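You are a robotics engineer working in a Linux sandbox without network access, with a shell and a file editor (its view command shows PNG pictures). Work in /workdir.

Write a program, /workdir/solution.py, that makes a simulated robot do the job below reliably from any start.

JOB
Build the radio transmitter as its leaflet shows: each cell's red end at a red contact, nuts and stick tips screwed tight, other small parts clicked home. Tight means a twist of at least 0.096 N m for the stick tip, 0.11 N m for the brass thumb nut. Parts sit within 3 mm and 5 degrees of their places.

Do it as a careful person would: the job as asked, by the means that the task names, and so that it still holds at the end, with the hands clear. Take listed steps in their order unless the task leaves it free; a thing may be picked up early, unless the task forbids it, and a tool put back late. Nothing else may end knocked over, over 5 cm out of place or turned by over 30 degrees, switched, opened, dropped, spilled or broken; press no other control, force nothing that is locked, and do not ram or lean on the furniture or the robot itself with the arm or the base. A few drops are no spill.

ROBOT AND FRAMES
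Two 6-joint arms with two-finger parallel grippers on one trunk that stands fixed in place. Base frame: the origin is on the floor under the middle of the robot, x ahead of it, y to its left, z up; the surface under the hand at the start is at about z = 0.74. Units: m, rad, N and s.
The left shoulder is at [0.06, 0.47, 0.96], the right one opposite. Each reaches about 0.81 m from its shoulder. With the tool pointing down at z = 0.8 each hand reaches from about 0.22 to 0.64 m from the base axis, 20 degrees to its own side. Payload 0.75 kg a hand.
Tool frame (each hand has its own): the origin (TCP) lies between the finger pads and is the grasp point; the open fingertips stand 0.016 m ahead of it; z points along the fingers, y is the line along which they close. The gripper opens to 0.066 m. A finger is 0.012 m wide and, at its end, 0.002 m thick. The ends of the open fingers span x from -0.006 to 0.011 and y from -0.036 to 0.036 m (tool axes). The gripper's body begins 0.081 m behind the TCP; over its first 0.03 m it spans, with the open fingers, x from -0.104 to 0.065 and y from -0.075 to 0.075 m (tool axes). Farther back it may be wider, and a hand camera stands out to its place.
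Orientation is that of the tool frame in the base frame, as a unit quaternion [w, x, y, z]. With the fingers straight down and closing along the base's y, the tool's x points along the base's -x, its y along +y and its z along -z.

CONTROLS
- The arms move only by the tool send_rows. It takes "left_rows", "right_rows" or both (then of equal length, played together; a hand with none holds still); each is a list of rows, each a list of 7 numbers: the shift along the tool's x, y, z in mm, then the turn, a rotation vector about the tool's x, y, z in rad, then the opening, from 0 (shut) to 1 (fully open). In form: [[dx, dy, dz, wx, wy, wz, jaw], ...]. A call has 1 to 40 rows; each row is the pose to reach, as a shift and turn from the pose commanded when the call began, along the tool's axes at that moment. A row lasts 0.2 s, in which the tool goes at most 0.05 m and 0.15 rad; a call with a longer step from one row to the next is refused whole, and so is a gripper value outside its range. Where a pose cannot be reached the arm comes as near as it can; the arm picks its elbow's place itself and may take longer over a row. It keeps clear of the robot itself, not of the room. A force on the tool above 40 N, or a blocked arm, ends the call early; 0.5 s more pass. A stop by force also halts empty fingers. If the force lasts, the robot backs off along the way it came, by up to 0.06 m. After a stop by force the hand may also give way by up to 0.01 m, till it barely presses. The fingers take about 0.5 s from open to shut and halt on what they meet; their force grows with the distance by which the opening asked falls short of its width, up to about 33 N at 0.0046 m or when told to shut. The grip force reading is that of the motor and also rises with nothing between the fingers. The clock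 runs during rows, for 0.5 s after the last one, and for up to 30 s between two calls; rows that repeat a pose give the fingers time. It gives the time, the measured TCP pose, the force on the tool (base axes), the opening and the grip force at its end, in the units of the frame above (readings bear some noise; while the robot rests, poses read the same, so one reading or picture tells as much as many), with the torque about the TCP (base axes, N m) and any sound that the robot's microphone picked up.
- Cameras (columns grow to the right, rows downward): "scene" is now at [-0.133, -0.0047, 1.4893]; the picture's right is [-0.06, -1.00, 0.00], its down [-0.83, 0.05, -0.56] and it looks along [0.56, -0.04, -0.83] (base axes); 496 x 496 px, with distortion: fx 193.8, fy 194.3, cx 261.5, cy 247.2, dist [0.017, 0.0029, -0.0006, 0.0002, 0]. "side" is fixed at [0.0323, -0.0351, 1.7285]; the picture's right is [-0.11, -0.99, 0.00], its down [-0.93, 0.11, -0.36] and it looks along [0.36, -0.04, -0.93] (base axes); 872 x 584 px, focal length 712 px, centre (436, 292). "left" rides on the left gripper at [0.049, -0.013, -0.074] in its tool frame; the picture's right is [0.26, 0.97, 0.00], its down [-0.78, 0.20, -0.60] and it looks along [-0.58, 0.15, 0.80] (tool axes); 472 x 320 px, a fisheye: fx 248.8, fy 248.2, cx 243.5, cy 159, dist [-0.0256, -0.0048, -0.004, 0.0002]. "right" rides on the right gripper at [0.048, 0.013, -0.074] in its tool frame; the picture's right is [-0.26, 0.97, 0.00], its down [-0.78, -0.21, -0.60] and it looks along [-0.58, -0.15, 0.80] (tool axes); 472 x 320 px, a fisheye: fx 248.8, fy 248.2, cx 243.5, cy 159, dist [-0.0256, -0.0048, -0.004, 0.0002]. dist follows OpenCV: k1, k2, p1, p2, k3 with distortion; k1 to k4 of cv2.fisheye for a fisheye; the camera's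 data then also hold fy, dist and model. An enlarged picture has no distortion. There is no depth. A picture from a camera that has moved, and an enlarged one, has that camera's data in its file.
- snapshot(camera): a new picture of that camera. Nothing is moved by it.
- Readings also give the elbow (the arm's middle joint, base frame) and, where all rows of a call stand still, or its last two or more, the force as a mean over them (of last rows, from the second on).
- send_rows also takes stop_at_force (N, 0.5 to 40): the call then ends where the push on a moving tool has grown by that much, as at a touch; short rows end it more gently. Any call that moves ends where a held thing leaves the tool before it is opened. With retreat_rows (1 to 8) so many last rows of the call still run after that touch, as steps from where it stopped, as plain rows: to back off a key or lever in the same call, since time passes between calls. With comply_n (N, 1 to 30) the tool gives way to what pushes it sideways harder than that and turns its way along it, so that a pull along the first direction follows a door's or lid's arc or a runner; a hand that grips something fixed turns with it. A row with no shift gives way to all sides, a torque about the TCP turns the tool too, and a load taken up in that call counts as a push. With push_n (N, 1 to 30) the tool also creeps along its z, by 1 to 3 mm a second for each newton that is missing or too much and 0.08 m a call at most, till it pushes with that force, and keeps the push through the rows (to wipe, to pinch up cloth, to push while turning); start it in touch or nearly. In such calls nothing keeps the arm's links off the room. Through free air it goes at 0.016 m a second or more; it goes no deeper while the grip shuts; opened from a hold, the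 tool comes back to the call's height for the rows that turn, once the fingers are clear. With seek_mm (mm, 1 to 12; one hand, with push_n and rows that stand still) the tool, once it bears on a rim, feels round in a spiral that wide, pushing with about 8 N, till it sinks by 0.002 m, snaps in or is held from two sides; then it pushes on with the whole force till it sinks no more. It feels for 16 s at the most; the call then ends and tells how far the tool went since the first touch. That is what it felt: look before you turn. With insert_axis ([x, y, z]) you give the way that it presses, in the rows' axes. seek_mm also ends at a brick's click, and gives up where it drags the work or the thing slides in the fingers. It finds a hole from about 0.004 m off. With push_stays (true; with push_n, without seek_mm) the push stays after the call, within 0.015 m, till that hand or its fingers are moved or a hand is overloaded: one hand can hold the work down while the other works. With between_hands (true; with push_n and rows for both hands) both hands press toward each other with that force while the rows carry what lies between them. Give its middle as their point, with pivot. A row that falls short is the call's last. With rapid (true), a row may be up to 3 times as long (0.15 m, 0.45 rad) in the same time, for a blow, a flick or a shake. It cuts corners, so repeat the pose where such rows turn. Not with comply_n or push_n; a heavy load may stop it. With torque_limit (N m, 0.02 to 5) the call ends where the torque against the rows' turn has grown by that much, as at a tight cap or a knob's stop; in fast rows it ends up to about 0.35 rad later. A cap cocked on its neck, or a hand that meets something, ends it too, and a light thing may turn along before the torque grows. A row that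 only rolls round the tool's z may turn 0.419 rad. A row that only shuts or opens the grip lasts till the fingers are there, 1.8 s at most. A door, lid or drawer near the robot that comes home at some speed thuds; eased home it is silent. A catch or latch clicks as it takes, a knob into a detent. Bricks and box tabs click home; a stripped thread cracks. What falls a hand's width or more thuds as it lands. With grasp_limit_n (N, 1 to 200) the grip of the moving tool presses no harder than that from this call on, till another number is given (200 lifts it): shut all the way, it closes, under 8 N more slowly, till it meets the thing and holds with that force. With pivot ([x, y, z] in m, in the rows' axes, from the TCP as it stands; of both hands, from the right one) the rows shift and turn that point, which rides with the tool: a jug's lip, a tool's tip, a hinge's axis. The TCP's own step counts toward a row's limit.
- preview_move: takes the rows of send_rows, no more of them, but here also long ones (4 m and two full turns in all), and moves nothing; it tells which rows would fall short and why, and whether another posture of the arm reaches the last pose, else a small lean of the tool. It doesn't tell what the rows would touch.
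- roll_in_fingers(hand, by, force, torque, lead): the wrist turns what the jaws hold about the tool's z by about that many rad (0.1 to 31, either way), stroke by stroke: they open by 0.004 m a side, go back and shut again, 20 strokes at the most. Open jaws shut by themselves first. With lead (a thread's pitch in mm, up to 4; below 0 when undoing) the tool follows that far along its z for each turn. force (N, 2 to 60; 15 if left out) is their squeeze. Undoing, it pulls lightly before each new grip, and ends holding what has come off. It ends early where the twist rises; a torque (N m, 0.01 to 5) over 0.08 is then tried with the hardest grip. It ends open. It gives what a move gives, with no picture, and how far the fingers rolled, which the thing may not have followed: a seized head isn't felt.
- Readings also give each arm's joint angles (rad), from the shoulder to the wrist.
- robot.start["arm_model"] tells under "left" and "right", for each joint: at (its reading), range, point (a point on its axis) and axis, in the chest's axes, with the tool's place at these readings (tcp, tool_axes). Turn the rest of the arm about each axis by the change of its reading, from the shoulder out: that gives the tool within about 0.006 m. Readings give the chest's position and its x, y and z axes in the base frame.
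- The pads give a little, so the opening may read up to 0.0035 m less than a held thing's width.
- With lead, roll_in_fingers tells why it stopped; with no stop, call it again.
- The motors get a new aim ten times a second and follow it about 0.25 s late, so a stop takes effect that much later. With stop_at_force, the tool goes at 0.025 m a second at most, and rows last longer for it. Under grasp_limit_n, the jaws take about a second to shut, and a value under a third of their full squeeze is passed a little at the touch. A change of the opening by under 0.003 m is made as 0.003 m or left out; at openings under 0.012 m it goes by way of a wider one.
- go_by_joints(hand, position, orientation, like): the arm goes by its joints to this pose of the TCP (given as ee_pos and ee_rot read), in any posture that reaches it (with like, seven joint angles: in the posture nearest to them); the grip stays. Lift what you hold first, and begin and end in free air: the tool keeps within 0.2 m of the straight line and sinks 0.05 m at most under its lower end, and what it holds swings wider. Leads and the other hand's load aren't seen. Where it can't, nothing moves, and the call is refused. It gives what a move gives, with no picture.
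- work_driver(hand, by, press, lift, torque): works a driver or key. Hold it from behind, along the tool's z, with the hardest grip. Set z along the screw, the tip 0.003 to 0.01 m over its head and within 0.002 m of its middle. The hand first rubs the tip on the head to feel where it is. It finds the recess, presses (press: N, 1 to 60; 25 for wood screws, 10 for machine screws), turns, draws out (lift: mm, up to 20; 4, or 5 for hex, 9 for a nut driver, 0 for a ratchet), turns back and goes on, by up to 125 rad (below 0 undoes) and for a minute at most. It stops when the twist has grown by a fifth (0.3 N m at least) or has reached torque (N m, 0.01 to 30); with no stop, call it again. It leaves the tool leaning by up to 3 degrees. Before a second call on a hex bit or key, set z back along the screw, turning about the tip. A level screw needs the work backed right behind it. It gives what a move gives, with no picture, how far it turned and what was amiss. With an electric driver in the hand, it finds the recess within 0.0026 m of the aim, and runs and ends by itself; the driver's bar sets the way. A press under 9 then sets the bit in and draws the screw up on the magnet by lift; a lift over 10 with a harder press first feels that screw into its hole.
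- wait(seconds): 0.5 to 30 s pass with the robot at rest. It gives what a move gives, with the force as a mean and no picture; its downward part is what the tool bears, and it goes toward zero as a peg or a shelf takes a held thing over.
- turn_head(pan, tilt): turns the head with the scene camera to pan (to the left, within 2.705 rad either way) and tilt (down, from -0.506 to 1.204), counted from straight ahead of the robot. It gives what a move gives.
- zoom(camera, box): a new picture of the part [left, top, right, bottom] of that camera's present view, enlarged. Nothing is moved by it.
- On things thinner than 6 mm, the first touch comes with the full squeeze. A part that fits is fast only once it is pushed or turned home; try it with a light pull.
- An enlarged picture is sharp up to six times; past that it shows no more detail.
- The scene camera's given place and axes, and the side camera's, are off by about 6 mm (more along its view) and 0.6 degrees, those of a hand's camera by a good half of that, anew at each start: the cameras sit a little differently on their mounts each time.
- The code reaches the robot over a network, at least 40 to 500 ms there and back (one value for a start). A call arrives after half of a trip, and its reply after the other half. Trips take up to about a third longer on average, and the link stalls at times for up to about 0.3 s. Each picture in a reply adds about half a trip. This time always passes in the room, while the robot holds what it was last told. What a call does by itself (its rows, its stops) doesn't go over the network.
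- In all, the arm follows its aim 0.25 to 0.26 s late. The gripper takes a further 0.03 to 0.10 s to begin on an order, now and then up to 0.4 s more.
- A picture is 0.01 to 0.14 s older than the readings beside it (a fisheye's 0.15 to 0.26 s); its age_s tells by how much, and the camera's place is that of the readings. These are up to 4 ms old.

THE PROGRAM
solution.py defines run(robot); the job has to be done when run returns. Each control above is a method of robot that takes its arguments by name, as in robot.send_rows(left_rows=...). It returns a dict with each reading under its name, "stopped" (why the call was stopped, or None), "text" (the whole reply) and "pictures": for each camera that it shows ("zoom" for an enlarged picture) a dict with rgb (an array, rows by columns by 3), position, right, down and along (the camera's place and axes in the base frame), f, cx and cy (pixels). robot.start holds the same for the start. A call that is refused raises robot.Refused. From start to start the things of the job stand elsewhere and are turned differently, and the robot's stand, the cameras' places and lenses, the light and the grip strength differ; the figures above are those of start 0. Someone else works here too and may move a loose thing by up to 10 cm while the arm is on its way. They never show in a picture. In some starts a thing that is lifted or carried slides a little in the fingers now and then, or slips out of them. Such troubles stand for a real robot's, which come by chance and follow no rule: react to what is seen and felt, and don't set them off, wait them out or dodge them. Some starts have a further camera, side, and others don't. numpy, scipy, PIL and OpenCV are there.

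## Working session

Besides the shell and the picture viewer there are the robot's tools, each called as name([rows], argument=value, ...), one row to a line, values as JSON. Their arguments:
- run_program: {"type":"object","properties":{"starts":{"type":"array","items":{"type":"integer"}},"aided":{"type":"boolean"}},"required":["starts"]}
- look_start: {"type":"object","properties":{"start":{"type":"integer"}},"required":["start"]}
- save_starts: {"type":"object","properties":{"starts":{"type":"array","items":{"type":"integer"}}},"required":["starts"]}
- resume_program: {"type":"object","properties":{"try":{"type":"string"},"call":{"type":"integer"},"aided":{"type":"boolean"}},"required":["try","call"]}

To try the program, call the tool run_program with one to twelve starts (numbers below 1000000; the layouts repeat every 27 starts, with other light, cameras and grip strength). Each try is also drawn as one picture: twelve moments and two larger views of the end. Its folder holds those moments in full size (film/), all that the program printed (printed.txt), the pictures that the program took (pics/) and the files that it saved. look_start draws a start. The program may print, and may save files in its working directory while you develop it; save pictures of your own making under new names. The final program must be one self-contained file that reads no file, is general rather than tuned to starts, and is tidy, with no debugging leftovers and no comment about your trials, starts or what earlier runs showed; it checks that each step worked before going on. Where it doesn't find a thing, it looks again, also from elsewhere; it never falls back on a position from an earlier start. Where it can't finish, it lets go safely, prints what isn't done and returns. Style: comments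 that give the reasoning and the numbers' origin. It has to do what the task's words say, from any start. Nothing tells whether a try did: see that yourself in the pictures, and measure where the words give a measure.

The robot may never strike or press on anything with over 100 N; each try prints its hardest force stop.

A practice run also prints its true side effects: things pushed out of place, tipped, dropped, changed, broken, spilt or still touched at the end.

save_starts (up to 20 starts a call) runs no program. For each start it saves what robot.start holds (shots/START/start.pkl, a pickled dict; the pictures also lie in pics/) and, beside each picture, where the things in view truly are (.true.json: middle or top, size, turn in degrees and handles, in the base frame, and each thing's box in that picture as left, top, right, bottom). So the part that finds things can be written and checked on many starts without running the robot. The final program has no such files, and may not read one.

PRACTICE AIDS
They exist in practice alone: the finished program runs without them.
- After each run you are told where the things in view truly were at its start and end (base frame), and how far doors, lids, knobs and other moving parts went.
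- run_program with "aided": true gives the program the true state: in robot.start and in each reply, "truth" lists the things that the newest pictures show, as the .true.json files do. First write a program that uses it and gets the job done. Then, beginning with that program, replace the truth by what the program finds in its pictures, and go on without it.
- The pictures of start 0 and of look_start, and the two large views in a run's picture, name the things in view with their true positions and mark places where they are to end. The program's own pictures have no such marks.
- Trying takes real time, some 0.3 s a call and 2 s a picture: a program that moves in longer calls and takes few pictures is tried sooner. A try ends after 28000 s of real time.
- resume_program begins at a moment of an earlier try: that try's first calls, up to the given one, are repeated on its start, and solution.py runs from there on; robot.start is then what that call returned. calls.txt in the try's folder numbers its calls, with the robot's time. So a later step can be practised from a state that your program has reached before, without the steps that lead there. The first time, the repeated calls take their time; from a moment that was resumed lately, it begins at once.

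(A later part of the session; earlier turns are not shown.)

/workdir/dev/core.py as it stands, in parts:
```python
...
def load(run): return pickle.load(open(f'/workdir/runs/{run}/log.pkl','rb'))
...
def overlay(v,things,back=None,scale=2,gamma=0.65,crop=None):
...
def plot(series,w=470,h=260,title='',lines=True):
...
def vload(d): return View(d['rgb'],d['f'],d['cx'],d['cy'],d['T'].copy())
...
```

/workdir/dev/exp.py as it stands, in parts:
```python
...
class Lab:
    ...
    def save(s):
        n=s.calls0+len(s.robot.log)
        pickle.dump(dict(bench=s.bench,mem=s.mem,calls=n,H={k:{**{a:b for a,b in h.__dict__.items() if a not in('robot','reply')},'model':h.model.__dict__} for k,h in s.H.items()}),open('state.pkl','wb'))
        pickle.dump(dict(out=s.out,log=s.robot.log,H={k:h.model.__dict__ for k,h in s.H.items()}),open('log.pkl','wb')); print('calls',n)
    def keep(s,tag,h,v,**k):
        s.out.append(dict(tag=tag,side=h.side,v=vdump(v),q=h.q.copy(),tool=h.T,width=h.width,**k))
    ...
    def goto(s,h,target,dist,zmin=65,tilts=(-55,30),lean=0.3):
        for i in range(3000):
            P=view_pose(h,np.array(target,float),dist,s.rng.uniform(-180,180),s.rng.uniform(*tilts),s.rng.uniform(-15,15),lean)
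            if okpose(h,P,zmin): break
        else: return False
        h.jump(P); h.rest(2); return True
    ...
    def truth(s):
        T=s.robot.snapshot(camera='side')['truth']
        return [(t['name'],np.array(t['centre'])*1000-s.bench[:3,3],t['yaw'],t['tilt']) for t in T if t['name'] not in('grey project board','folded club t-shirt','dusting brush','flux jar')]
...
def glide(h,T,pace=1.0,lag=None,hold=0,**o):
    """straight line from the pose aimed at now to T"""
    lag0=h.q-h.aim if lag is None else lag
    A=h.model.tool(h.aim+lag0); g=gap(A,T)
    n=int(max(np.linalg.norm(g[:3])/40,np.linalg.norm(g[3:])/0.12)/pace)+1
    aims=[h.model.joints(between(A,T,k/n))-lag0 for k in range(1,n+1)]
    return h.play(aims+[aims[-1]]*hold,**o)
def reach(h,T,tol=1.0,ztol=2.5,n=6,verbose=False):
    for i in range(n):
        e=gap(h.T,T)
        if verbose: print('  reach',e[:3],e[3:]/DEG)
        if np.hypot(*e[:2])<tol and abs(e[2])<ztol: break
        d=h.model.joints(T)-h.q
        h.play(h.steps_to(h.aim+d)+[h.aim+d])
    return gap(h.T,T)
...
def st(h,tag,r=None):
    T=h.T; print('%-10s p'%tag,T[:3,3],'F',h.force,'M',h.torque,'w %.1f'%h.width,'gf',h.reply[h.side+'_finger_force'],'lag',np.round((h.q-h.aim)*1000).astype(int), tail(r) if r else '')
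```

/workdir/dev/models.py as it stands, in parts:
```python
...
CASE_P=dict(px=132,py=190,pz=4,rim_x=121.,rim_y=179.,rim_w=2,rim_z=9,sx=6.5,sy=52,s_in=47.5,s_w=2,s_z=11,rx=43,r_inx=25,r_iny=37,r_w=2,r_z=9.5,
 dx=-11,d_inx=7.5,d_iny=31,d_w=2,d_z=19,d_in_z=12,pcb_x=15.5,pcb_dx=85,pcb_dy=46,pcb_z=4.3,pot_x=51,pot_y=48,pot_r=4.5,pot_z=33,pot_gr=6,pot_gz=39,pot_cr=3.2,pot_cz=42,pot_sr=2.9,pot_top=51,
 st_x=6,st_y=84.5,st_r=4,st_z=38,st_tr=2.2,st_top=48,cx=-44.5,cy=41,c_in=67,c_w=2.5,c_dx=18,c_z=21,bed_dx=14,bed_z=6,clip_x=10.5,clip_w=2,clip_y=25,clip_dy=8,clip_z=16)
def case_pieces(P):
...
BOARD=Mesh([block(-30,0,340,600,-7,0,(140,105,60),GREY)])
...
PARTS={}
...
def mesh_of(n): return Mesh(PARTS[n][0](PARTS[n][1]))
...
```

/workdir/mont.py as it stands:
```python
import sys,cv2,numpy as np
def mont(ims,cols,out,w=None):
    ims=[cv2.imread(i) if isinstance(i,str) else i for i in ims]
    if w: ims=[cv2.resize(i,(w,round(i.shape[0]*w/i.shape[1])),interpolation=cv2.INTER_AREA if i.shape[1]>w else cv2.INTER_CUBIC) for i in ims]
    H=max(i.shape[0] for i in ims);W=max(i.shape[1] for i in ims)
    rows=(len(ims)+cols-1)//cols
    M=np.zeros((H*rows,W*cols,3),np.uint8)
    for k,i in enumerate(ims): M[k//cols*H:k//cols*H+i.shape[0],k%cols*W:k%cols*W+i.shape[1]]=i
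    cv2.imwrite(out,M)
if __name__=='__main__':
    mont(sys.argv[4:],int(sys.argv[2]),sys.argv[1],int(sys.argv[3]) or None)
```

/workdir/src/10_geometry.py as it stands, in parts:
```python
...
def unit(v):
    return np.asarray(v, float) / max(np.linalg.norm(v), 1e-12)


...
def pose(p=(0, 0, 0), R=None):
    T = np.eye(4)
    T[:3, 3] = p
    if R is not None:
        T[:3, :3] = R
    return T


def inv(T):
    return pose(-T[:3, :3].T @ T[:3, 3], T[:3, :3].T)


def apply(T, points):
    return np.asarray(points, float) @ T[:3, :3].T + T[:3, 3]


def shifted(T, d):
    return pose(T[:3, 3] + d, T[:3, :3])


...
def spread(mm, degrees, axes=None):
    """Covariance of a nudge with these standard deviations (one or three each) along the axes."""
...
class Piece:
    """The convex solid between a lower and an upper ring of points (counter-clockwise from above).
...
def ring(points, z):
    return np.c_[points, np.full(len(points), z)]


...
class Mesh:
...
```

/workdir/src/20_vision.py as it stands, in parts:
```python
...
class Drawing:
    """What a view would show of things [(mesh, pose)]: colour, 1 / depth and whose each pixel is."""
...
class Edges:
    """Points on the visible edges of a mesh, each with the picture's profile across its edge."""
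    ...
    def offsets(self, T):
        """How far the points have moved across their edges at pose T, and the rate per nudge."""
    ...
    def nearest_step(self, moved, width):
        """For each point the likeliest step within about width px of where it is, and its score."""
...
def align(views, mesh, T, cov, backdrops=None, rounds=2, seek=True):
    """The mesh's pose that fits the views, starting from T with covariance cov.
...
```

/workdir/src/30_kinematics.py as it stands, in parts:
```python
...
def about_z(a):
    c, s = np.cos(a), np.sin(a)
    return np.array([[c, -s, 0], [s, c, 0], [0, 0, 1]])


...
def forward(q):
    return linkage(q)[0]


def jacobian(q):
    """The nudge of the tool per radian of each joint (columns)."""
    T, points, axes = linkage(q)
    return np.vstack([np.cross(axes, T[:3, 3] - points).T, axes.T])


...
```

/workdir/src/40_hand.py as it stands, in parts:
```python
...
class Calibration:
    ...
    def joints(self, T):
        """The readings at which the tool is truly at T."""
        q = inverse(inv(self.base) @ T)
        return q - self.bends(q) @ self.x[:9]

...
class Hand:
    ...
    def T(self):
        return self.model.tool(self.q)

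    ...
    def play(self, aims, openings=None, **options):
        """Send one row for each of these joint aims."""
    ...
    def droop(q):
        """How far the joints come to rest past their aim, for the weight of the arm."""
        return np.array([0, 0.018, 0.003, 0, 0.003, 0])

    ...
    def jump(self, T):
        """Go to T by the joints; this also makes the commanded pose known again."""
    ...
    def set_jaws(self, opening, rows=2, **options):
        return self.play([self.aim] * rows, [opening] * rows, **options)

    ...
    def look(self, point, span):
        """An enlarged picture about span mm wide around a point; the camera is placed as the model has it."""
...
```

View /tmp/m1.png

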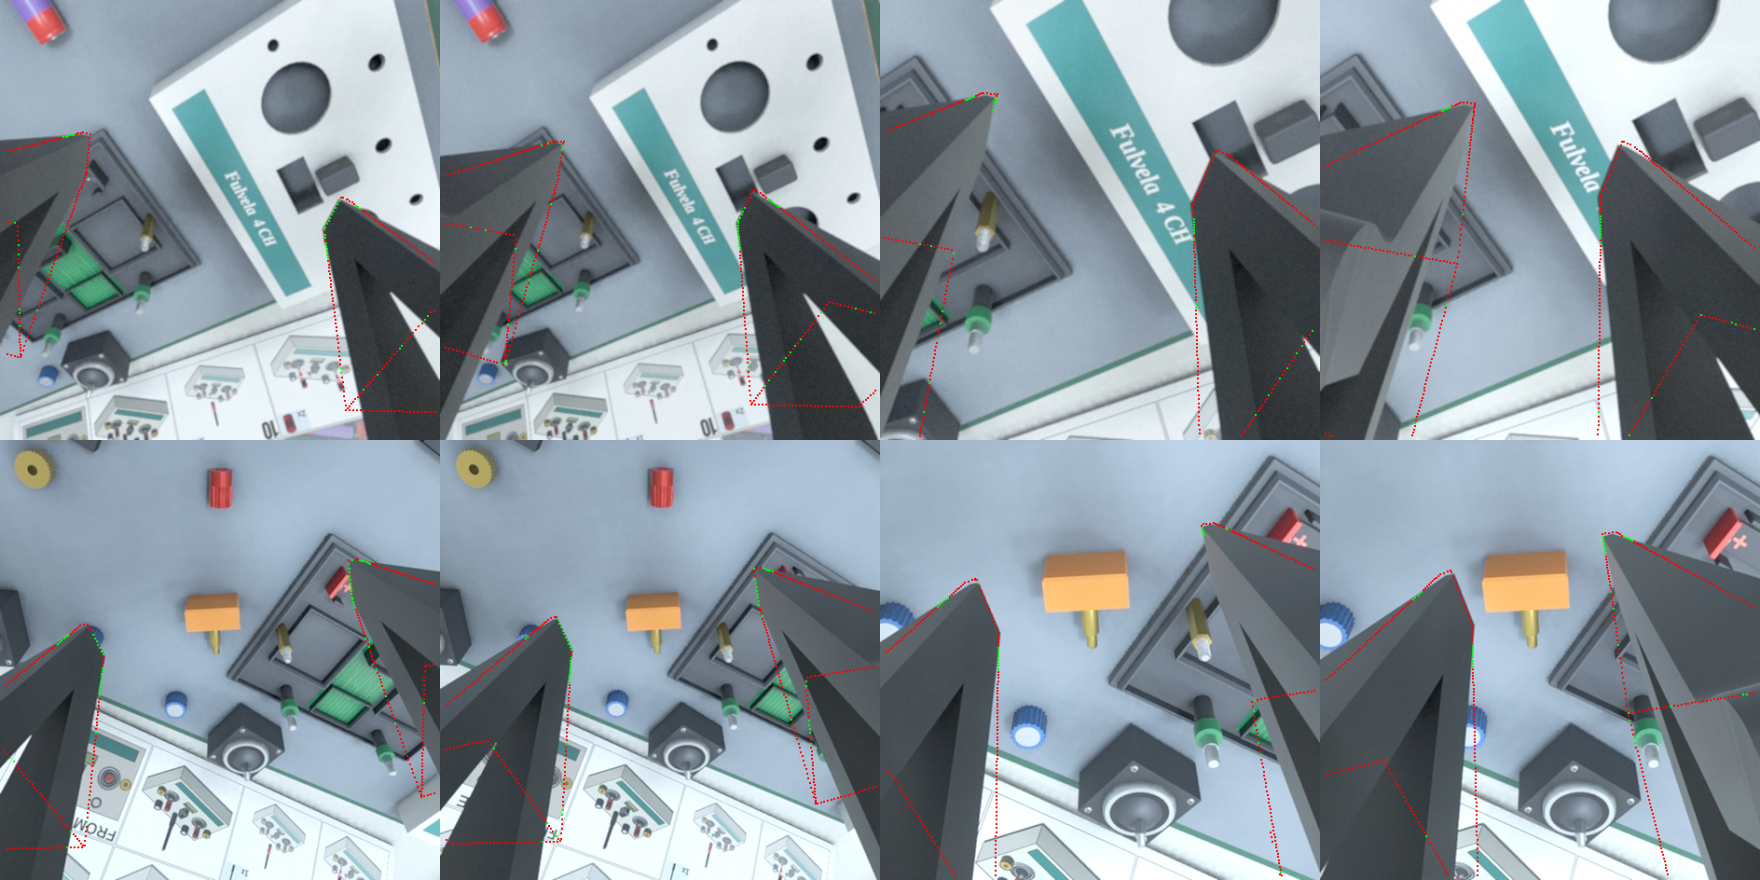

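View /tmp/m2.png

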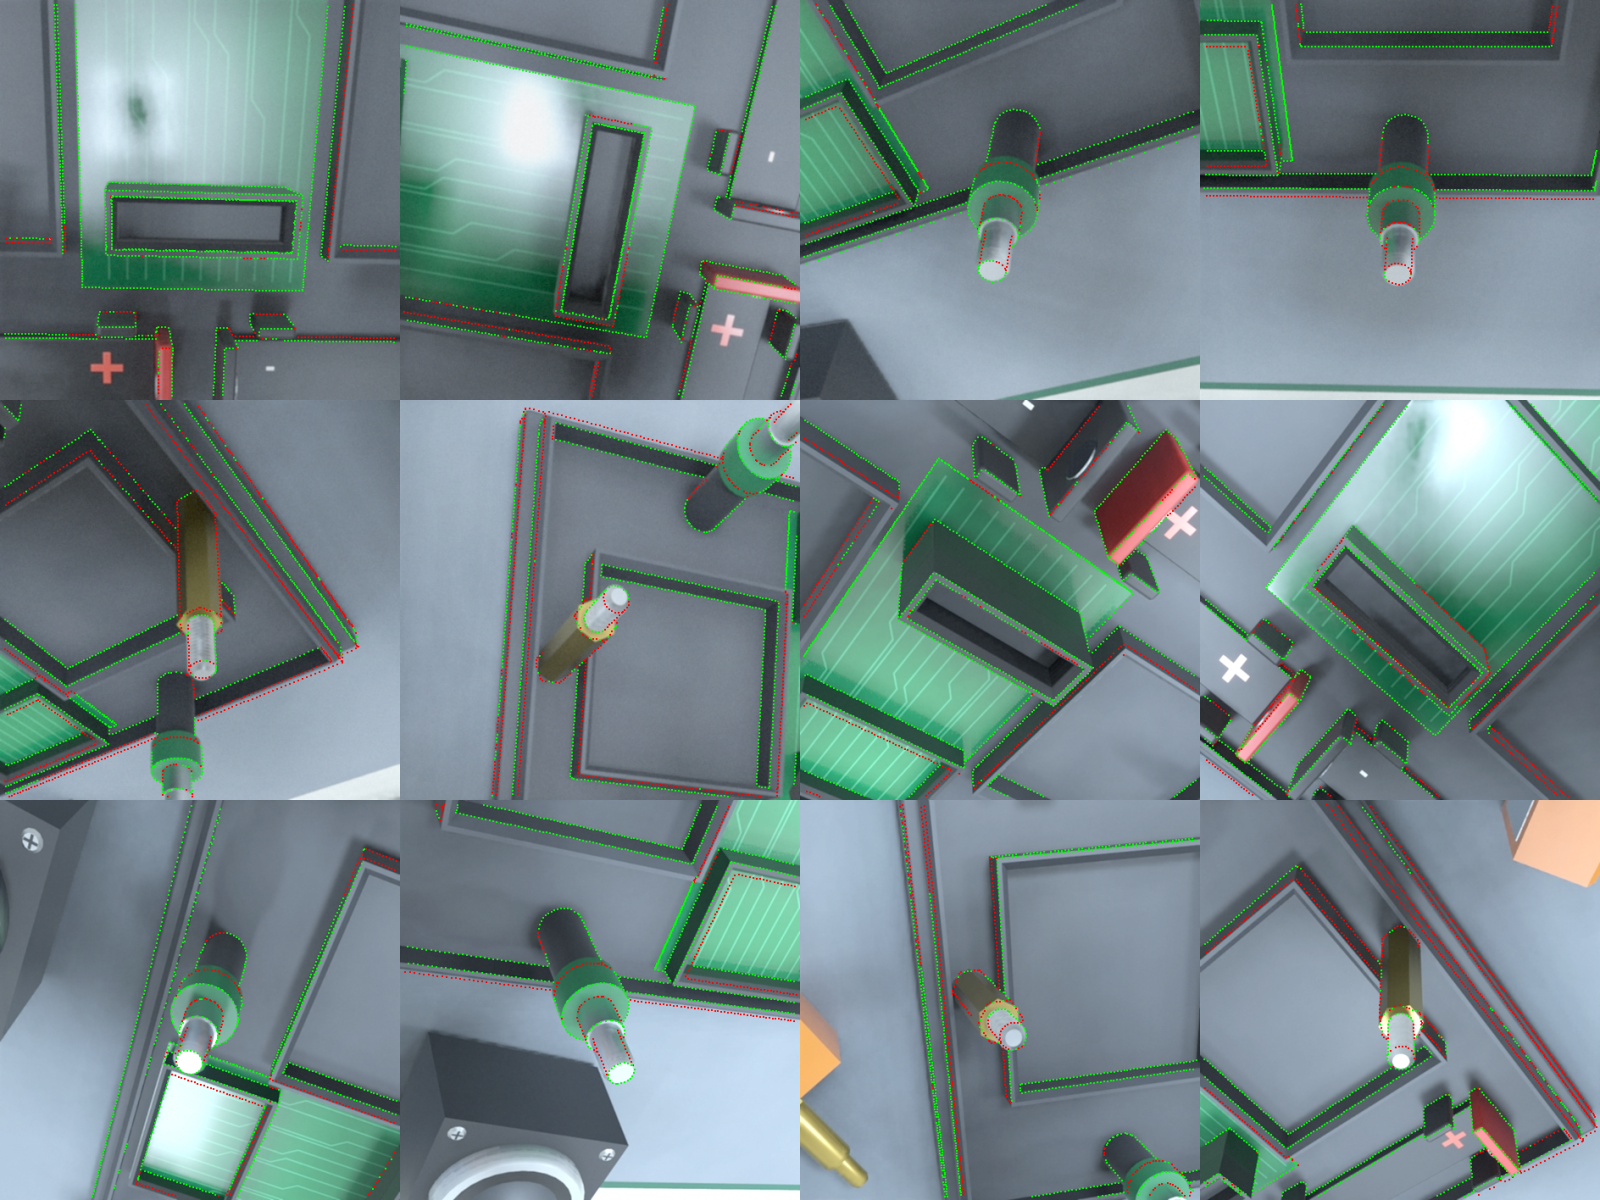

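```bash
cd /workdir; cat > /tmp/a.py <<'E'
import sys; sys.path.insert(0,'/workdir/dev')
from core import *
L=load('012_start1'); A=L['out']; ims=[]
from scipy.optimize import least_squares
# silhouette lines picked by fitting dark mask: optimise IoU of the model with the dark finger mask near the tips
def fp(P,w):
    x0,x1,b0,b1,t,tb,o0,o1,dy=P; o=[]
    for s in (1,-1):
        y=w/2+dy
        def r(a0,a1,c0,c1,t,z):
            pts=np.array([[a0,s*y],[a1,s*y],[c1,s*(y+t)],[c0,s*(y+t)]]); return ring(pts if s>0 else pts[::-1],z)
        o.append(Piece(r(b0,b1,o0,o1,tb,-30),r(x0,x1,x0,x1,t,16),(45,45,48)))
    return o
names='x0 x1 b0 b1 t tb o0 o1 dy'.split(); P=dict(zip(names,[-0.8,9.3,-14.5,13,1.5,28,-10,14,0.3]))
import core
V=[]
for i in (20,21,22,23,24,53,54,55,56,57):
    o=A[i]; v=vload(o['v']); v.T=inv(o['tool'])@v.T; V.append((v,o['width']))
x=np.array(list(P.values()),float)
for it,w0 in enumerate((20,15,10,8,6,4,3,2,2)):
    H=np.eye(9)*0.05; b=np.zeros(9)
    for v,w in V:
        M=Mesh(fp(x,w)); dE=np.array([(Mesh(fp(x+0.01*np.eye(9)[k],w)).ends-M.ends)/0.01 for k in range(9)])
        D=Drawing(v,[(M,np.eye(4))]); D.rgb[D.owner>=0]=45
        e=Edges(v,M,np.eye(4),D,int(3*w0)+2,2000); mv,J=e.offsets(np.eye(4)); f,s=e.nearest_step(mv,w0); wt=s/(1+(f/(0.7*w0))**2)**2*(e.local[:,2]>-22)
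        dl=dE[:,e.edge,0]*(1-e.share[:,None])+dE[:,e.edge,1]*e.share[:,None]; Jp=np.einsum('knc,nc->nk',dl,J[:,:3]); H+=Jp.T*wt@Jp; b+=Jp.T@(wt*f)
    x+=np.linalg.solve(H,b)
print(dict(zip(names,x.round(2))))
mont([overlay(v,[(Mesh(fp(x,w)),np.eye(4))],None,1) for v,w in V],5,'/tmp/m1.png',330)
E
python3 /tmp/a.py
```

```text
{'x0': np.float64(-1.9), 'x1': np.float64(8.48), 'b0': np.float64(-8.79), 'b1': np.float64(5.08), 't': np.float64(2.17), 'tb': np.float64(23.87), 'o0': np.float64(-10.0), 'o1': np.float64(16.97), 'dy': np.float64(-0.03)}
```

View /tmp/m1.png

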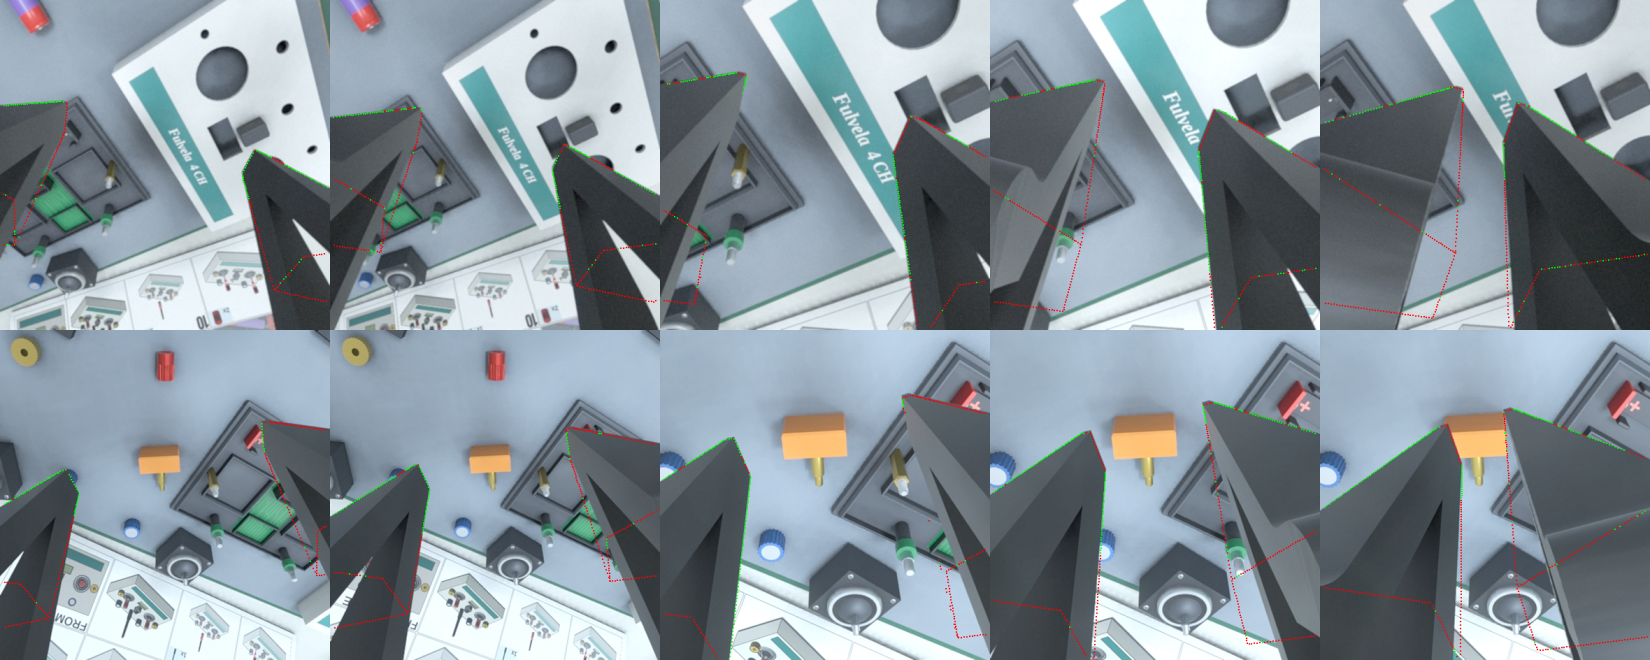

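```bash
cd /workdir; cat >> dev/models.py <<'E'
CASE_P.update(px=132,py=190,pz=5.5,rim_x=120,rim_y=178.3,rim_w=2.1,rim_z=11.4,sx=6,sy=52,s_in=47,s_w=2.2,s_z=11.5,rx=42,r_inx=25,r_iny=37,r_w=2.1,r_z=11.5,dx=-12,d_inx=8,d_iny=32,d_w=1.6,d_z=23,d_in_z=16,
 pcb_x=15,pcb_dx=84,pcb_dy=46,pcb_z=5.6,pot_x=51,pot_y=48,pot_r=4.9,pot_z=27.4,pot_gr=6.5,pot_gz=33.6,pot_sr=2.9,pot_top=50.4,st_x=6,st_y=84,st_r=4.35,st_z=37,st_tr=2.4,st_top=47.8,cx=-44,cy=41,c_in=66.5,c_w=2.65,c_dx=17.5,c_z=21.4,bed_dx=13.9,bed_z=8.6,clip_x=10.9,clip_w=2,clip_y=25,clip_dy=7.5,clip_z=17.9)
def finger_pieces(w):
    o=[]
    for s in (1,-1):
        def r(x0,x1,t0,t1,z):
            y0,y1=sorted((s*(w/2+t0),s*(w/2+t1))); return ring([[x0,y0],[x1,y0],[x1,y1],[x0,y1]],z)
        o.append(Piece(r(-17,18,2.5,27,-36),r(-1.5,9,0,2.2,16),(45,45,48)))
        o.append(Piece(r(-25,22,5,42,-81),r(-17,18,2.5,27,-36),(45,45,48)))
    return o
E
cat >> dev/exp.py <<'E'
HEIGHT=dict(cell=65,stick=57,radio=43,display=19,nut=13,knob=15,tip=20,aerial=92,cover=50)
MESH={n:mesh_of(n) for n in PARTS}
def backdrop(v,h,extra=()): return Drawing(v,[(BOARD,np.eye(4)),(Mesh(finger_pieces(h.width)),h.T)]+list(extra))
def grasp(point,closing,approach,pad=(3.5,0,9)):
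    z=unit(approach); y=unit(closing); R=np.c_[np.cross(y,z),y,z]; return pose(np.array(point,float)-R@np.array(pad,float),R)
def reach_of(h,T): return np.linalg.norm(apply(inv(h.model.base)@T,[0,0,-HAND]))
def survey(L,h,name,cands,n=2,cov=None,zmin=100):
    c=apply(cands[0],[0,0,HEIGHT[name]/2]); V=[];K=[]
    for i in range(n):
        assert L.goto(h,c,190 if name=='cover' else 180,zmin,tilts=(-55,10)); v=h.look(c,210 if name=='cover' else HEIGHT[name]+50); V.append(v); K.append(backdrop(v,h)); L.keep(name,h,v)
    fits=[align(V,MESH[name],T,spread(2.5,3) if cov is None else cov,K) for T in cands]; f=max(fits,key=lambda f:f.match)
    print('survey',name,[round(float(g.match),2) for g in fits],f.T[:3,3],f.T[:3,2]); return f.T
def inhand(L,h,name,held,cov=None,extra=()):
    c=apply(h.T@held,[0,0,HEIGHT[name]/2]); v=h.look(c,200 if name=='cover' else HEIGHT[name]+35); T=h.T
    f=align([v],MESH[name],T@held,spread([1.2,0.4,1.2],[1,3,1],T[:3,:3]) if cov is None else cov,[backdrop(v,h,extra)])
    new=inv(T)@f.T; g=gap(held,new); print('inhand %.2f n%d'%(f.match,f.count),g[:3],g[3:]/DEG,'sd',np.sqrt(np.diag(f.cov))[:3]); L.keep('inhand',h,v,T=f.T,name=name); return new
def snap(L,h,tag,c,span=90): L.keep(tag,h,h.look(np.array(c,float),span))
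def pick(L,h,name,Tp,G,opening,up=70,**o):
    P=Tp@G; print('pick reach %.0f'%reach_of(h,P),h.model.joints(P))
    h.jump(shifted(P,[0,0,up])); h.set_jaws(opening); glide(h,shifted(P,[0,0,20]),hold=1); reach(h,shifted(P,[0,0,15]),1.0,4)
    glide(h,shifted(P,[0,0,2]),0.3,hold=1); e=reach(h,P,1.2,1.5,3); print('at grasp',e[:3])
    r=h.set_jaws(0,3,**o); st(h,'closed',r); held=inv(h.T)@Tp
    glide(h,shifted(P,[0,0,up]),0.6,hold=1); return held
def tail(r): return ' | '.join(l for l in r['text'].split('\n') if not l.startswith(('left_','right_','chest','head','time_s','truth','right joints','left joints','stops so')))[:600]
def sp(h,held,seat,tag,r=None):
    g=gap(seat,h.T@held); print('%-8s'%tag,g[:3],g[3:]/DEG,'F',h.force,'M',h.torque,'w %.1f'%h.width,tail(r) if r else '')
def hover(L,h,held,seat,dz,up=60):
    P=seat@inv(held); print('place reach %.0f'%reach_of(h,P),h.model.joints(P))
    h.jump(shifted(P,[0,0,up])); glide(h,shifted(P,[0,0,dz+6]),0.6,hold=1); reach(h,shifted(P,[0,0,dz]),0.8,2.5,8); sp(h,held,seat,'hover')
def down(h,held): return [float(v) for v in -forward(h.aim)[2,:3]]
def away(L,h,opening,up=70):
    r=h.set_jaws(opening,3); st(h,'opened',r); glide(h,shifted(h.T,[0,0,up]),0.6,lag=h.droop(h.q),hold=1)
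def tool_dir(lean_to,tilt): # approach direction when the wrist leans toward this azimuth
    return -np.array([np.sin(tilt*DEG)*np.cos(lean_to*DEG),np.sin(tilt*DEG)*np.sin(lean_to*DEG),np.cos(tilt*DEG)])
E
cat > solution.py <<'E'
import sys; sys.path.insert(0,'/workdir/dev')
from exp import *
def run(robot):
    L=Lab(robot,'013_start1'); h=L.H['right']
    Tp=survey(L,h,'stick',[pose([107,-268,0],about_z(26*DEG))])
    G=grasp([0,0,22],[1,0,0],tool_dir(-90,15)); G2=grasp([0,0,22],[-1,0,0],tool_dir(-90,15))
    seat=pose([6,-52,5.5])
    print(h.model.joints(Tp@G),h.model.joints(Tp@G2),h.model.joints(seat@G),h.model.joints(seat@G2))
    G=G if abs(h.model.joints(seat@G)[5])<abs(h.model.joints(seat@G2)[5]) else G2
    held=pick(L,h,'stick',Tp,G,62,90); held=inhand(L,h,'stick',held)
    hover(L,h,held,seat,10,80); snap(L,h,'hover',[6,-52,20]); held2=inhand(L,h,'stick',held)
    for n in (3,6,9,12,16,20,25):
        r=h.play([h.aim]*8,push_n=n,insert_axis=down(h,held)); sp(h,held,seat,'push%d'%n,r)
        if 'click' in r['text']: break
    snap(L,h,'pushed',[6,-52,20]); held2=inhand(L,h,'stick',held)
    away(L,h,58); snap(L,h,'after',[6,-52,20])
    h.jump(L.park['right']); print([t for t in L.truth() if 'stick unit' in t[0] or 'case' in t[0]])
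    L.save()
E
```

```text
(no output)
```

resume_program(try="013_start1", call=157, aided=true)

```text
start 1: the program ran to its end; ended at 238 s after 44 calls; force stops 0; side effects: none; picture: runs/015_start1/film.png
truly, at the start (base frame, m): stick unit middle [0.595, -0.07, 0.776], turned -98.0 degrees; stick unit middle [0.592, -0.288, 0.776], turned -64.0 degrees; transmitter cover middle [0.51, 0.185, 0.773], turned 0.0 degrees; lithium cell middle [0.286, 0.205, 0.757], turned 4.0 degrees; stick tip middle [0.32, -0.17, 0.758], turned -90.0 degrees; trim knob middle [0.594, -0.137, 0.756], turned -74.0 degrees; brass thumb nut middle [0.34, -0.299, 0.754], turned -76.0 degrees; lithium cell middle [0.331, 0.087, 0.757], turned -3.0 degrees; stick tip middle [0.431, -0.189, 0.755], turned 29.0 degrees; trim knob middle [0.571, -0.22, 0.756], turned -157.0 degrees; brass thumb nut middle [0.475, -0.287, 0.754], turned -162.0 degrees; display module middle [0.357, -0.219, 0.757], turned 34.0 degrees; radio module middle [0.513, -0.147, 0.76], turned 124.0 degrees; transmitter aerial middle [0.435, -0.275, 0.794], turned -90.0 degrees; folded club t-shirt middle [0.43, -0.468, 0.771], turned -89.0 degrees; folded club t-shirt middle [0.438, -0.463, 0.75], turned -91.0 degrees
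truly, at the end (base frame, m): stick unit middle [0.595, -0.07, 0.776], turned -98.0 degrees; stick unit middle [0.496, -0.072, 0.782], turned -90.0 degrees; transmitter cover middle [0.51, 0.185, 0.773], turned 0.0 degrees; lithium cell middle [0.286, 0.205, 0.757], turned 4.0 degrees; stick tip middle [0.32, -0.17, 0.758], turned -90.0 degrees; trim knob middle [0.594, -0.137, 0.756], turned -74.0 degrees; brass thumb nut middle [0.34, -0.299, 0.754], turned -76.0 degrees; lithium cell middle [0.331, 0.087, 0.757], turned -3.0 degrees; stick tip middle [0.43, -0.188, 0.754], turned 119.0 degrees; trim knob middle [0.571, -0.22, 0.756], turned -157.0 degrees; brass thumb nut middle [0.475, -0.287, 0.754], turned -162.0 degrees; display module middle [0.357, -0.219, 0.757], turned 34.0 degrees; radio module middle [0.513, -0.146, 0.76], turned 124.0 degrees; transmitter aerial middle [0.425, -0.285, 0.794], turned -91.0 degrees; dusting brush middle [0.34, 0.465, 0.783], turned -90.0 degrees; flux jar middle [0.345, 0.365, 0.765], turned -90.0 degrees
survey stick [0.69] [ 105.96 -268.79   -1.11] [-0.   -0.01  1.  ]
[0.24 1.   0.92 0.23 1.26 1.23] [ 0.26  0.99  0.93  0.23  1.25 -1.9 ] [0.69 0.91 1.08 0.2  0.98 2.1 ] [ 0.7   0.92  1.04  0.2   0.99 -1.03]
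pick reach 565 [ 0.26  0.99  0.93  0.23  1.25 -1.9 ]
at grasp [-0.32  0.16 -0.43]
closed     p [ 105.73 -268.     30.93] F [-1.01 -0.36  1.62] M [-0.07 -0.03 -0.01] w 44.9 gf 33.0 lag [ 0 18 -5 -7  7  2] 
inhand 0.57 n655 [-0.37 -0.24 -0.89] [-0.52  0.19 -0.35] sd [0.12 0.2  0.13]
place reach 550 [ 0.7   0.92  1.06  0.2   0.98 -1.03]
hover    [-1.85 -1.83  6.76] [-0.33  0.54 -0.15] F [ 3.4  3.8 -1. ] M [ 0.01  0.03 -0.02] w 44.9 
inhand 0.56 n654 [ 0.33 -0.02 -0.25] [ 0.06  0.32 -0.08] sd [0.1  0.15 0.09]
push3    [1.48 0.27 1.4 ] [ 0.34 -0.62 -0.03] F [0.93 0.99 0.54] M [-0.02  0.06  0.04] w 44.9 
push6    [2.06 0.98 0.48] [ 0.54 -0.7  -0.18] F [-2.39 -2.13  7.47] M [-0.22  0.22  0.07] w 44.9 
push9    [2.   1.07 0.5 ] [ 0.53 -0.73 -0.08] F [-2.96 -2.76  8.7 ] M [-0.34  0.36  0.12] w 44.9 
push12   [2.45 1.55 0.47] [ 0.69 -0.83 -0.08] F [-4.   -3.64 12.42] M [-0.37  0.44  0.13] w 44.9 
push16   [2.79 2.25 0.38] [ 0.89 -0.88 -0.19] F [-5.58 -5.19 15.47] M [-0.36  0.63  0.17] w 44.9 
push20   [3.21 2.4  0.07] [ 1.02 -0.89 -0.2 ] F [-7.25 -7.16 19.25] M [-0.4   0.66  0.19] w 44.9 
push25   [ 5.93  4.73 -0.49] [ 1.64 -1.42 -0.43] F [-8.62 -8.61 23.11] M [-0.27  0.89  0.16] w 44.9 
inhand 0.49 n654 [ 0.85  0.21 -0.77] [-0.57  1.76 -0.02] sd [0.12 0.18 0.09]
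opened     p [ 11.1  -47.64  25.1 ] F [-5.99 -4.8  13.67] M [ 0.2  -0.74 -0.16] w 57.3 gf 0.1 lag [  1  61  15  14 -84 -26] 
[('stick unit', array([110., -50.,  28.]), -98.0, 0), ('stick unit', array([ 11., -52.,  34.]), -90.0, 0)]
calls 201
```

```bash
cd /workdir; cat > dev/show.py <<'E'
import sys; sys.path.insert(0,'/workdir/dev')
from exp import *
run=sys.argv[1]; out=load(run)['out']; ims=[]; CASE=Mesh(case_pieces(CASE_P))
skip=sys.argv[4].split(',') if len(sys.argv)>4 else ['case']
for i,o in enumerate(out):
    if o['tag'] in skip: continue
    v=vload(o['v']); F=(Mesh(finger_pieces(o['width'])),o['tool'])
    if 'T' in o: im=overlay(v,[(MESH[o['name']],o['T'])],Drawing(v,[(BOARD,np.eye(4)),F]),1)
    else: im=(255*(v.rgb[...,::-1]/255.)**0.65).astype(np.uint8).copy()
    cv2.putText(im,'%d %s'%(i,o['tag'][-16:]),(5,22),0,0.8,(0,255,255),2); ims.append(im)
mont(ims,int(sys.argv[2]),'/tmp/m1.png',int(sys.argv[3]))
E
python3 dev/show.py 015_start1 4 400; cat > /tmp/a.py <<'E'
import sys; sys.path.insert(0,'/workdir/dev')
from exp import *
D=load('015_start1'); CASE=Mesh(case_pieces(CASE_P))
for o in D['out']:
    if o['tag'] in('hover','pushed','after'):
        v=vload(o['v']); f=align([v],CASE,np.eye(4),spread([4,4,.3],[.1,.1,2]),[Drawing(v,[(BOARD,np.eye(4)),(Mesh(finger_pieces(o['width'])),o['tool'])])]); print(o['tag'],f.match,gap(np.eye(4),f.T)*[1,1,1,57,57,57])
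for l in D['log']:
    if 'push_n' in l['k']: print(l['r']['text'].split('\n')[-3:], [k for k in l['r'] if not k.startswith(('left','right'))])
print(D['log'][-1]['r']['truth'])
E
python3 /tmp/a.py | cut -c1-600
```

```text
hover 0.31142857142857144 [-0.43 -0.18  0.3  -0.   -0.05 -0.  ]
pushed 0.3842857142857143 [ 4.94  3.66 -0.03  0.01 -0.02 -0.06]
after 0.23857142857142857 [ 3.65  5.01  0.14  0.02 -0.01 -0.51]
['chest position: [-0.0, 0.0002, 0.96]', 'chest axes: [[1.0, 0.0, 0.0], [0.0, 1.0, 0.0], [0.0, 0.0, 1.0]]', 'head pan, tilt: [0.089, 0.922]'] ['stopped', 'text', 'time_s', 'chest position', 'chest axes', 'head pan, tilt', 'truth']
['chest position: [-0.0002, 0.0002, 0.96]', 'chest axes: [[1.0, 0.0, 0.0002], [0.0, 1.0, 0.0], [-0.0002, 0.0, 1.0]]', 'head pan, tilt: [0.089, 0.922]'] ['stopped', 'text', 'time_s', 'chest position', 'chest axes', 'head pan, tilt', 'truth']
['chest position: [-0.0002, 0.0002, 0.96]', 'chest axes: [[1.0, 0.0, 0.0002], [0.0, 1.0, 0.0], [-0.0002, 0.0, 1.0]]', 'head pan, tilt: [0.089, 0.922]'] ['stopped', 'text', 'time_s', 'chest position', 'chest axes', 'head pan, tilt', 'truth']
['chest position: [-0.0003, 0.0002, 0.96]', 'chest axes: [[1.0, 0.0, 0.0003], [0.0, 1.0, 0.0001], [-0.0003, -0.0001, 1.0]]', 'head pan, tilt: [0.089, 0.922]'] ['stopped', 'text', 'time_s', 'chest position', 'chest axes', 'head pan, tilt', 'truth']
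['chest position: [-0.0003, 0.0001, 0.96]', 'chest axes: [[1.0, 0.0, 0.0004], [0.0, 1.0, 0.0001], [-0.0004, -0.0001, 1.0]]', 'head pan, tilt: [0.089, 0.922]'] ['stopped', 'text', 'time_s', 'chest position', 'chest axes', 'head pan, tilt', 'truth']
['chest position: [-0.0004, 0.0001, 0.96]', 'chest axes: [[1.0, 0.0, 0.0005], [0.0, 1.0, 0.0001], [-0.0005, -0.0001, 1.0]]', 'head pan, tilt: [0.089, 0.922]'] ['stopped', 'text', 'time_s', 'chest position', 'chest axes', 'head pan, tilt', 'truth']
['chest position: [-0.0005, 0.0001, 0.96]', 'chest axes: [[1.0, 0.0, 0.0006], [0.0, 1.0, 0.0001], [-0.0006, -0.0001, 1.0]]', 'head pan, tilt: [0.089, 0.922]'] ['stopped', 'text', 'time_s', 'chest position', 'chest axes', 'head pan, tilt', 'truth']
[{'name': 'stick unit', 'centre': [0.595, -0.07, 0.776], 'size': [0.046, 0.046, 0.057], 'yaw': -98.0, 'tilt': 0, 'foot_top_z': [0.748, 0.805]}, {'name': 'stick unit', 'centre': [0.496, -0.072, 0.782], 'size': [0.046, 0.046, 0.057], 'yaw': -90.0, 'tilt': 0, 'foot_top_z': [0.754, 0.811]}, {'name': 'transmitter cover', 'centre': [0.51, 0.185, 0.773], 'size': [0.19, 0.132, 0.05], 'yaw': 0.0, 'tilt': 0, 'foot_top_z': [0.748, 0.798]}, {'name': 'lithium cell', 'centre': [0.286, 0.205, 0.757], 'size': [0.065, 0.018, 0.018], 'yaw': 4.0, 'tilt': 0, 'foot_top_z': [0.748, 0.766]}, {'name': 'stick tip', 'c
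```

View /tmp/m1.png

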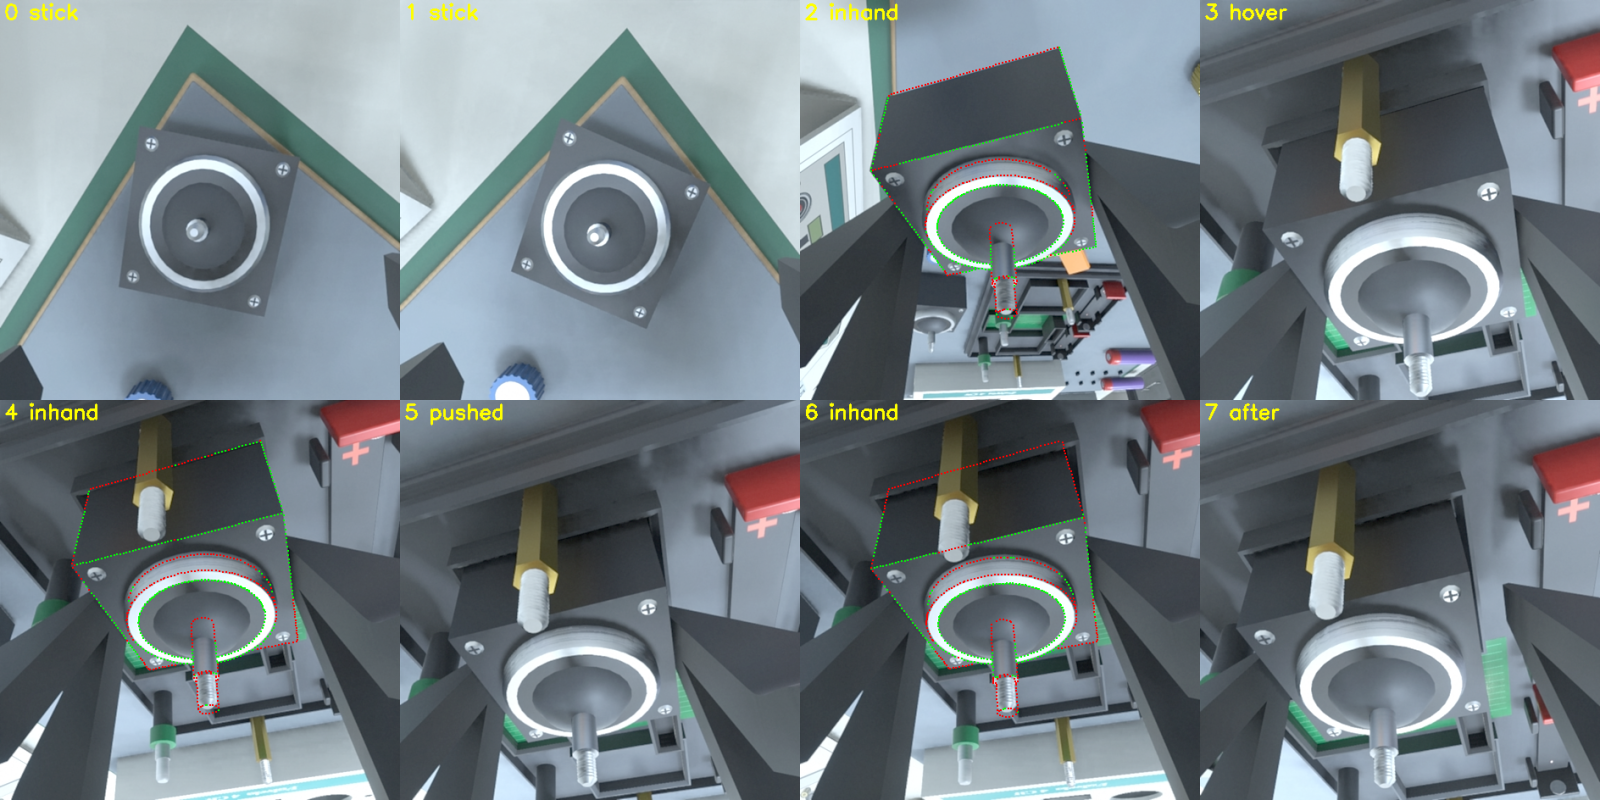

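```bash
cd /workdir; cat > /tmp/a.py <<'E'
import sys; sys.path.insert(0,'/workdir/dev')
from exp import *
D=load('015_start1')
keys=set()
for i,l in enumerate(D['log']):
    r=l['r']; keys|=set(r)
    for line in r['text'].split('\n'):
        k=line.split(':')[0]
        if k not in r and 'joints allow' not in line: print(i,l['name'],line[:200])
print(keys)
for l in D['log'][-16:]:
    if 'right_ee_pos' in l['r']: print(l['name'],{k:v for k,v in l['k'].items() if 'rows' not in k},l['r']['time_s'],l['r']['right_ee_pos'],l['r']['right_contact_force'],l['r']['right_gripper_width'])
E
python3 /tmp/a.py | cut -c1-700
```

```text
{'right_ee_rot', 'right_joint angles', 'left_ft_torque', 'left_ee_rot', 'time_s', 'stopped', 'left_gripper_width', '2.07 times; it has an f, cx and cy of its own', 'left_ee_pos', 'right_finger_force', 'right_mean force', 'right_ee_pos', 'right_gripper_width', 'left_elbow', 'left_finger_force', '1.95 times; it has an f, cx and cy of its own', 'truth', 'left_joint angles', "right joints allow a turn about the tool's z of", 'right_ft_torque', 'left_mean force', 'right_elbow', '2.57 times; it has an f, cx and cy of its own', 'taken', '2.80 times; it has an f, cx and cy of its own', 'head pan, tilt', '1.82 times; it has an f, cx and cy of its own', 'left_contact_force', 'chest axes', 'chest posit
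send_rows {'push_n': 3, 'insert_axis': [0.26289702339330234, 0.07891806751954303, 0.961590918067513]} 219.9 [0.4904, -0.0662, 0.7855] [-0.4, 0.8, 0.6] 0.0449
send_rows {'push_n': 6, 'insert_axis': [0.26289702339330234, 0.07891806751954303, 0.961590918067513]} 222.1 [0.491, -0.0655, 0.7845] [-2.8, -2.7, 7.0] 0.0449
send_rows {'push_n': 9, 'insert_axis': [0.26289702339330234, 0.07891806751954303, 0.961590918067513]} 224.3 [0.491, -0.0654, 0.7845] [-4.1, -4.1, 10.6] 0.0449
send_rows {'push_n': 12, 'insert_axis': [0.26289702339330234, 0.07891806751954303, 0.961590918067513]} 226.5 [0.4913, -0.0651, 0.7844] [-4.7, -4.6, 12.8] 0.0449
send_rows {'push_n': 16, 'insert_axis': [0.26289702339330234, 0.07891806751954303, 0.961590918067513]} 228.7 [0.4917, -0.0645, 0.7843] [-5.0, -4.3, 17.4] 0.0449
send_rows {'push_n': 20, 'insert_axis': [0.26289702339330234, 0.07891806751954303, 0.961590918067513]} 230.8 [0.4919, -0.0644, 0.7842] [-7.1, -7.2, 19.3] 0.0449
send_rows {'push_n': 25, 'insert_axis': [0.26289702339330234, 0.07891806751954303, 0.961590918067513]} 233.1 [0.4944, -0.0623, 0.7836] [-9.2, -9.1, 25.0] 0.0449
send_rows {} 234.8 [0.4943, -0.0625, 0.7726] [-6.7, -4.6, 12.1] 0.0573
send_rows {} 236.0 [0.4915, -0.0659, 0.7852] [3.9, 4.1, -1.7] 0.0581
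go_by_joints {'hand': 'right', 'position': [0.3385896721113125, -0.45203542721556095, 1.0148471030070738], 'orientation': [0.02499980646353552, -0.02688797737448698, 0.9991727540161117, -0.017488681521303204], 'like': [0.09168267651316363, -0.2817877795755631, 0.0, 2.021607718383198, -0.039044274019577906, 1.3542717083340903, 0.045358404976535774]} 238.2 [0.3402, -0.4512, 1.0097] [2.1, 0.4, -0.3] 0.0581
```

```bash
cd /workdir; cat > solution.py <<'E'
import sys; sys.path.insert(0,'/workdir/dev')
from exp import *
def run(robot):
    L=Lab(robot,'013_start1'); h=L.H['right']
    G=grasp([-145,-60,1.5],[1,0,0],[0,0,-1],(3.5,0,16)); G2=grasp([-145,-60,1.5],[-1,0,0],[0,0,-1],(3.5,0,16))
    P=G if abs(h.model.joints(G)[5])<abs(h.model.joints(G2)[5]) else G2
    h.jump(shifted(P,[0,0,70])); h.set_jaws(42); glide(h,shifted(P,[0,0,20]),hold=1); reach(h,shifted(P,[0,0,15]),1.0,4)
    glide(h,shifted(P,[0,0,2]),0.3,hold=1); e=reach(h,P,1.2,1.0,3); h.set_jaws(0,3); st(h,'closed')
    a0=h.q-h.droop(h.q); D=[]
    for j,amp in enumerate([0.03,0.03,0.04,0.06,0.04,0.08]):
        for s in (0.33,0.66,1,0.5,0,-0.33,-0.66,-1,-0.5,0):
            r=h.play([a0+np.eye(6)[j]*s*amp]*3); D.append((j,h.aim.copy(),h.q.copy(),h.force,h.torque,bool(r['stopped'])))
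    L.mem['D']=D
    h.set_jaws(42); glide(h,shifted(P,[0,0,60]),hold=1); L.save()
E
```

```text
(no output)
```

resume_program(try="013_start1", call=157)

```text
start 1: the program ran to its end; ended at 271 s after 69 calls; force stops 0; side effects: none; picture: runs/016_start1/film.png
truly, at the start (base frame, m): stick unit middle [0.595, -0.07, 0.776], turned -98.0 degrees; stick unit middle [0.592, -0.288, 0.776], turned -64.0 degrees; transmitter cover middle [0.51, 0.185, 0.773], turned 0.0 degrees; lithium cell middle [0.286, 0.205, 0.757], turned 4.0 degrees; stick tip middle [0.32, -0.17, 0.758], turned -90.0 degrees; trim knob middle [0.594, -0.137, 0.756], turned -74.0 degrees; brass thumb nut middle [0.34, -0.299, 0.754], turned -76.0 degrees; lithium cell middle [0.331, 0.087, 0.757], turned -3.0 degrees; stick tip middle [0.431, -0.189, 0.755], turned 29.0 degrees; trim knob middle [0.571, -0.22, 0.756], turned -157.0 degrees; brass thumb nut middle [0.475, -0.287, 0.754], turned -162.0 degrees; display module middle [0.357, -0.219, 0.757], turned 34.0 degrees; radio module middle [0.513, -0.147, 0.76], turned 124.0 degrees; transmitter aerial middle [0.435, -0.275, 0.794], turned -90.0 degrees; folded club t-shirt middle [0.43, -0.468, 0.771], turned -89.0 degrees; folded club t-shirt middle [0.438, -0.463, 0.75], turned -91.0 degrees
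truly, at the end (base frame, m): stick unit middle [0.596, -0.07, 0.776], turned -98.0 degrees; stick unit middle [0.593, -0.287, 0.776], turned -64.0 degrees; transmitter cover middle [0.511, 0.185, 0.773], turned 0.0 degrees; lithium cell middle [0.287, 0.206, 0.757], turned 4.0 degrees; stick tip middle [0.321, -0.17, 0.758], turned -90.0 degrees; trim knob middle [0.595, -0.137, 0.756], turned -74.0 degrees; brass thumb nut middle [0.341, -0.299, 0.754], turned -76.0 degrees; lithium cell middle [0.332, 0.087, 0.757], turned -3.0 degrees; stick tip middle [0.431, -0.187, 0.754], turned 119.0 degrees; trim knob middle [0.572, -0.22, 0.756], turned -157.0 degrees; brass thumb nut middle [0.476, -0.287, 0.754], turned -162.0 degrees; display module middle [0.358, -0.219, 0.757], turned 34.0 degrees; radio module middle [0.514, -0.146, 0.76], turned 124.0 degrees; transmitter aerial middle [0.426, -0.286, 0.794], turned -91.0 degrees; grey project board middle [0.456, -0.02, 0.75], turned -90.0 degrees; transmitter case middle [0.486, -0.02, 0.773], turned -90.0 degrees
closed     p [-144.9   -56.51   16.67] F [-2.11 -3.    3.18] M [-0.02  0.33 -0.02] w 25.4 gf 33.5 lag [ 3 10  9 -2  6  3] 
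calls 226
```

```bash
cd /workdir; cat > /tmp/a.py <<'E'
import sys; sys.path.insert(0,'/workdir/dev')
from exp import *
S=pickle.load(open('runs/016_start1/state.pkl','rb')); D=S['mem']['D']
tau=np.array([jacobian(q).T@np.r_[F/1000,M] for j,a,q,F,M,s in D]); lag=np.array([q-a for j,a,q,F,M,s in D])*1000; J=np.array([d[0] for d in D])
ims=[]
for j in range(6):
    A=np.c_[lag[:,j],np.ones(len(D))]; c=np.linalg.lstsq(A[J==j],tau[J==j,j],rcond=None)[0]; print(j,'K',c[0]*1000,'zero',-c[1]/c[0])
    ims.append(plot([(lag[J==j,j],tau[J==j,j]),(lag[J!=j,j],tau[J!=j,j])],title='joint %d'%j))
mont(ims,3,'/tmp/m1.png'); print(np.array([forward(d[2])[:3,3] for d in D]).std(0))
E
python3 /tmp/a.py
```

```text
0 K 63.14621886137846 zero 0.5187339417144886
1 K 189.89283851520042 zero 23.714692199360133
2 K 231.9948869006702 zero 4.641666377280958
3 K 47.282328822626866 zero -2.138850388698691
4 K 94.92429051934523 zero 0.252802176698485
5 K 7.874448916611192 zero -0.8426346868252302
[0.86 1.64 0.14]
```

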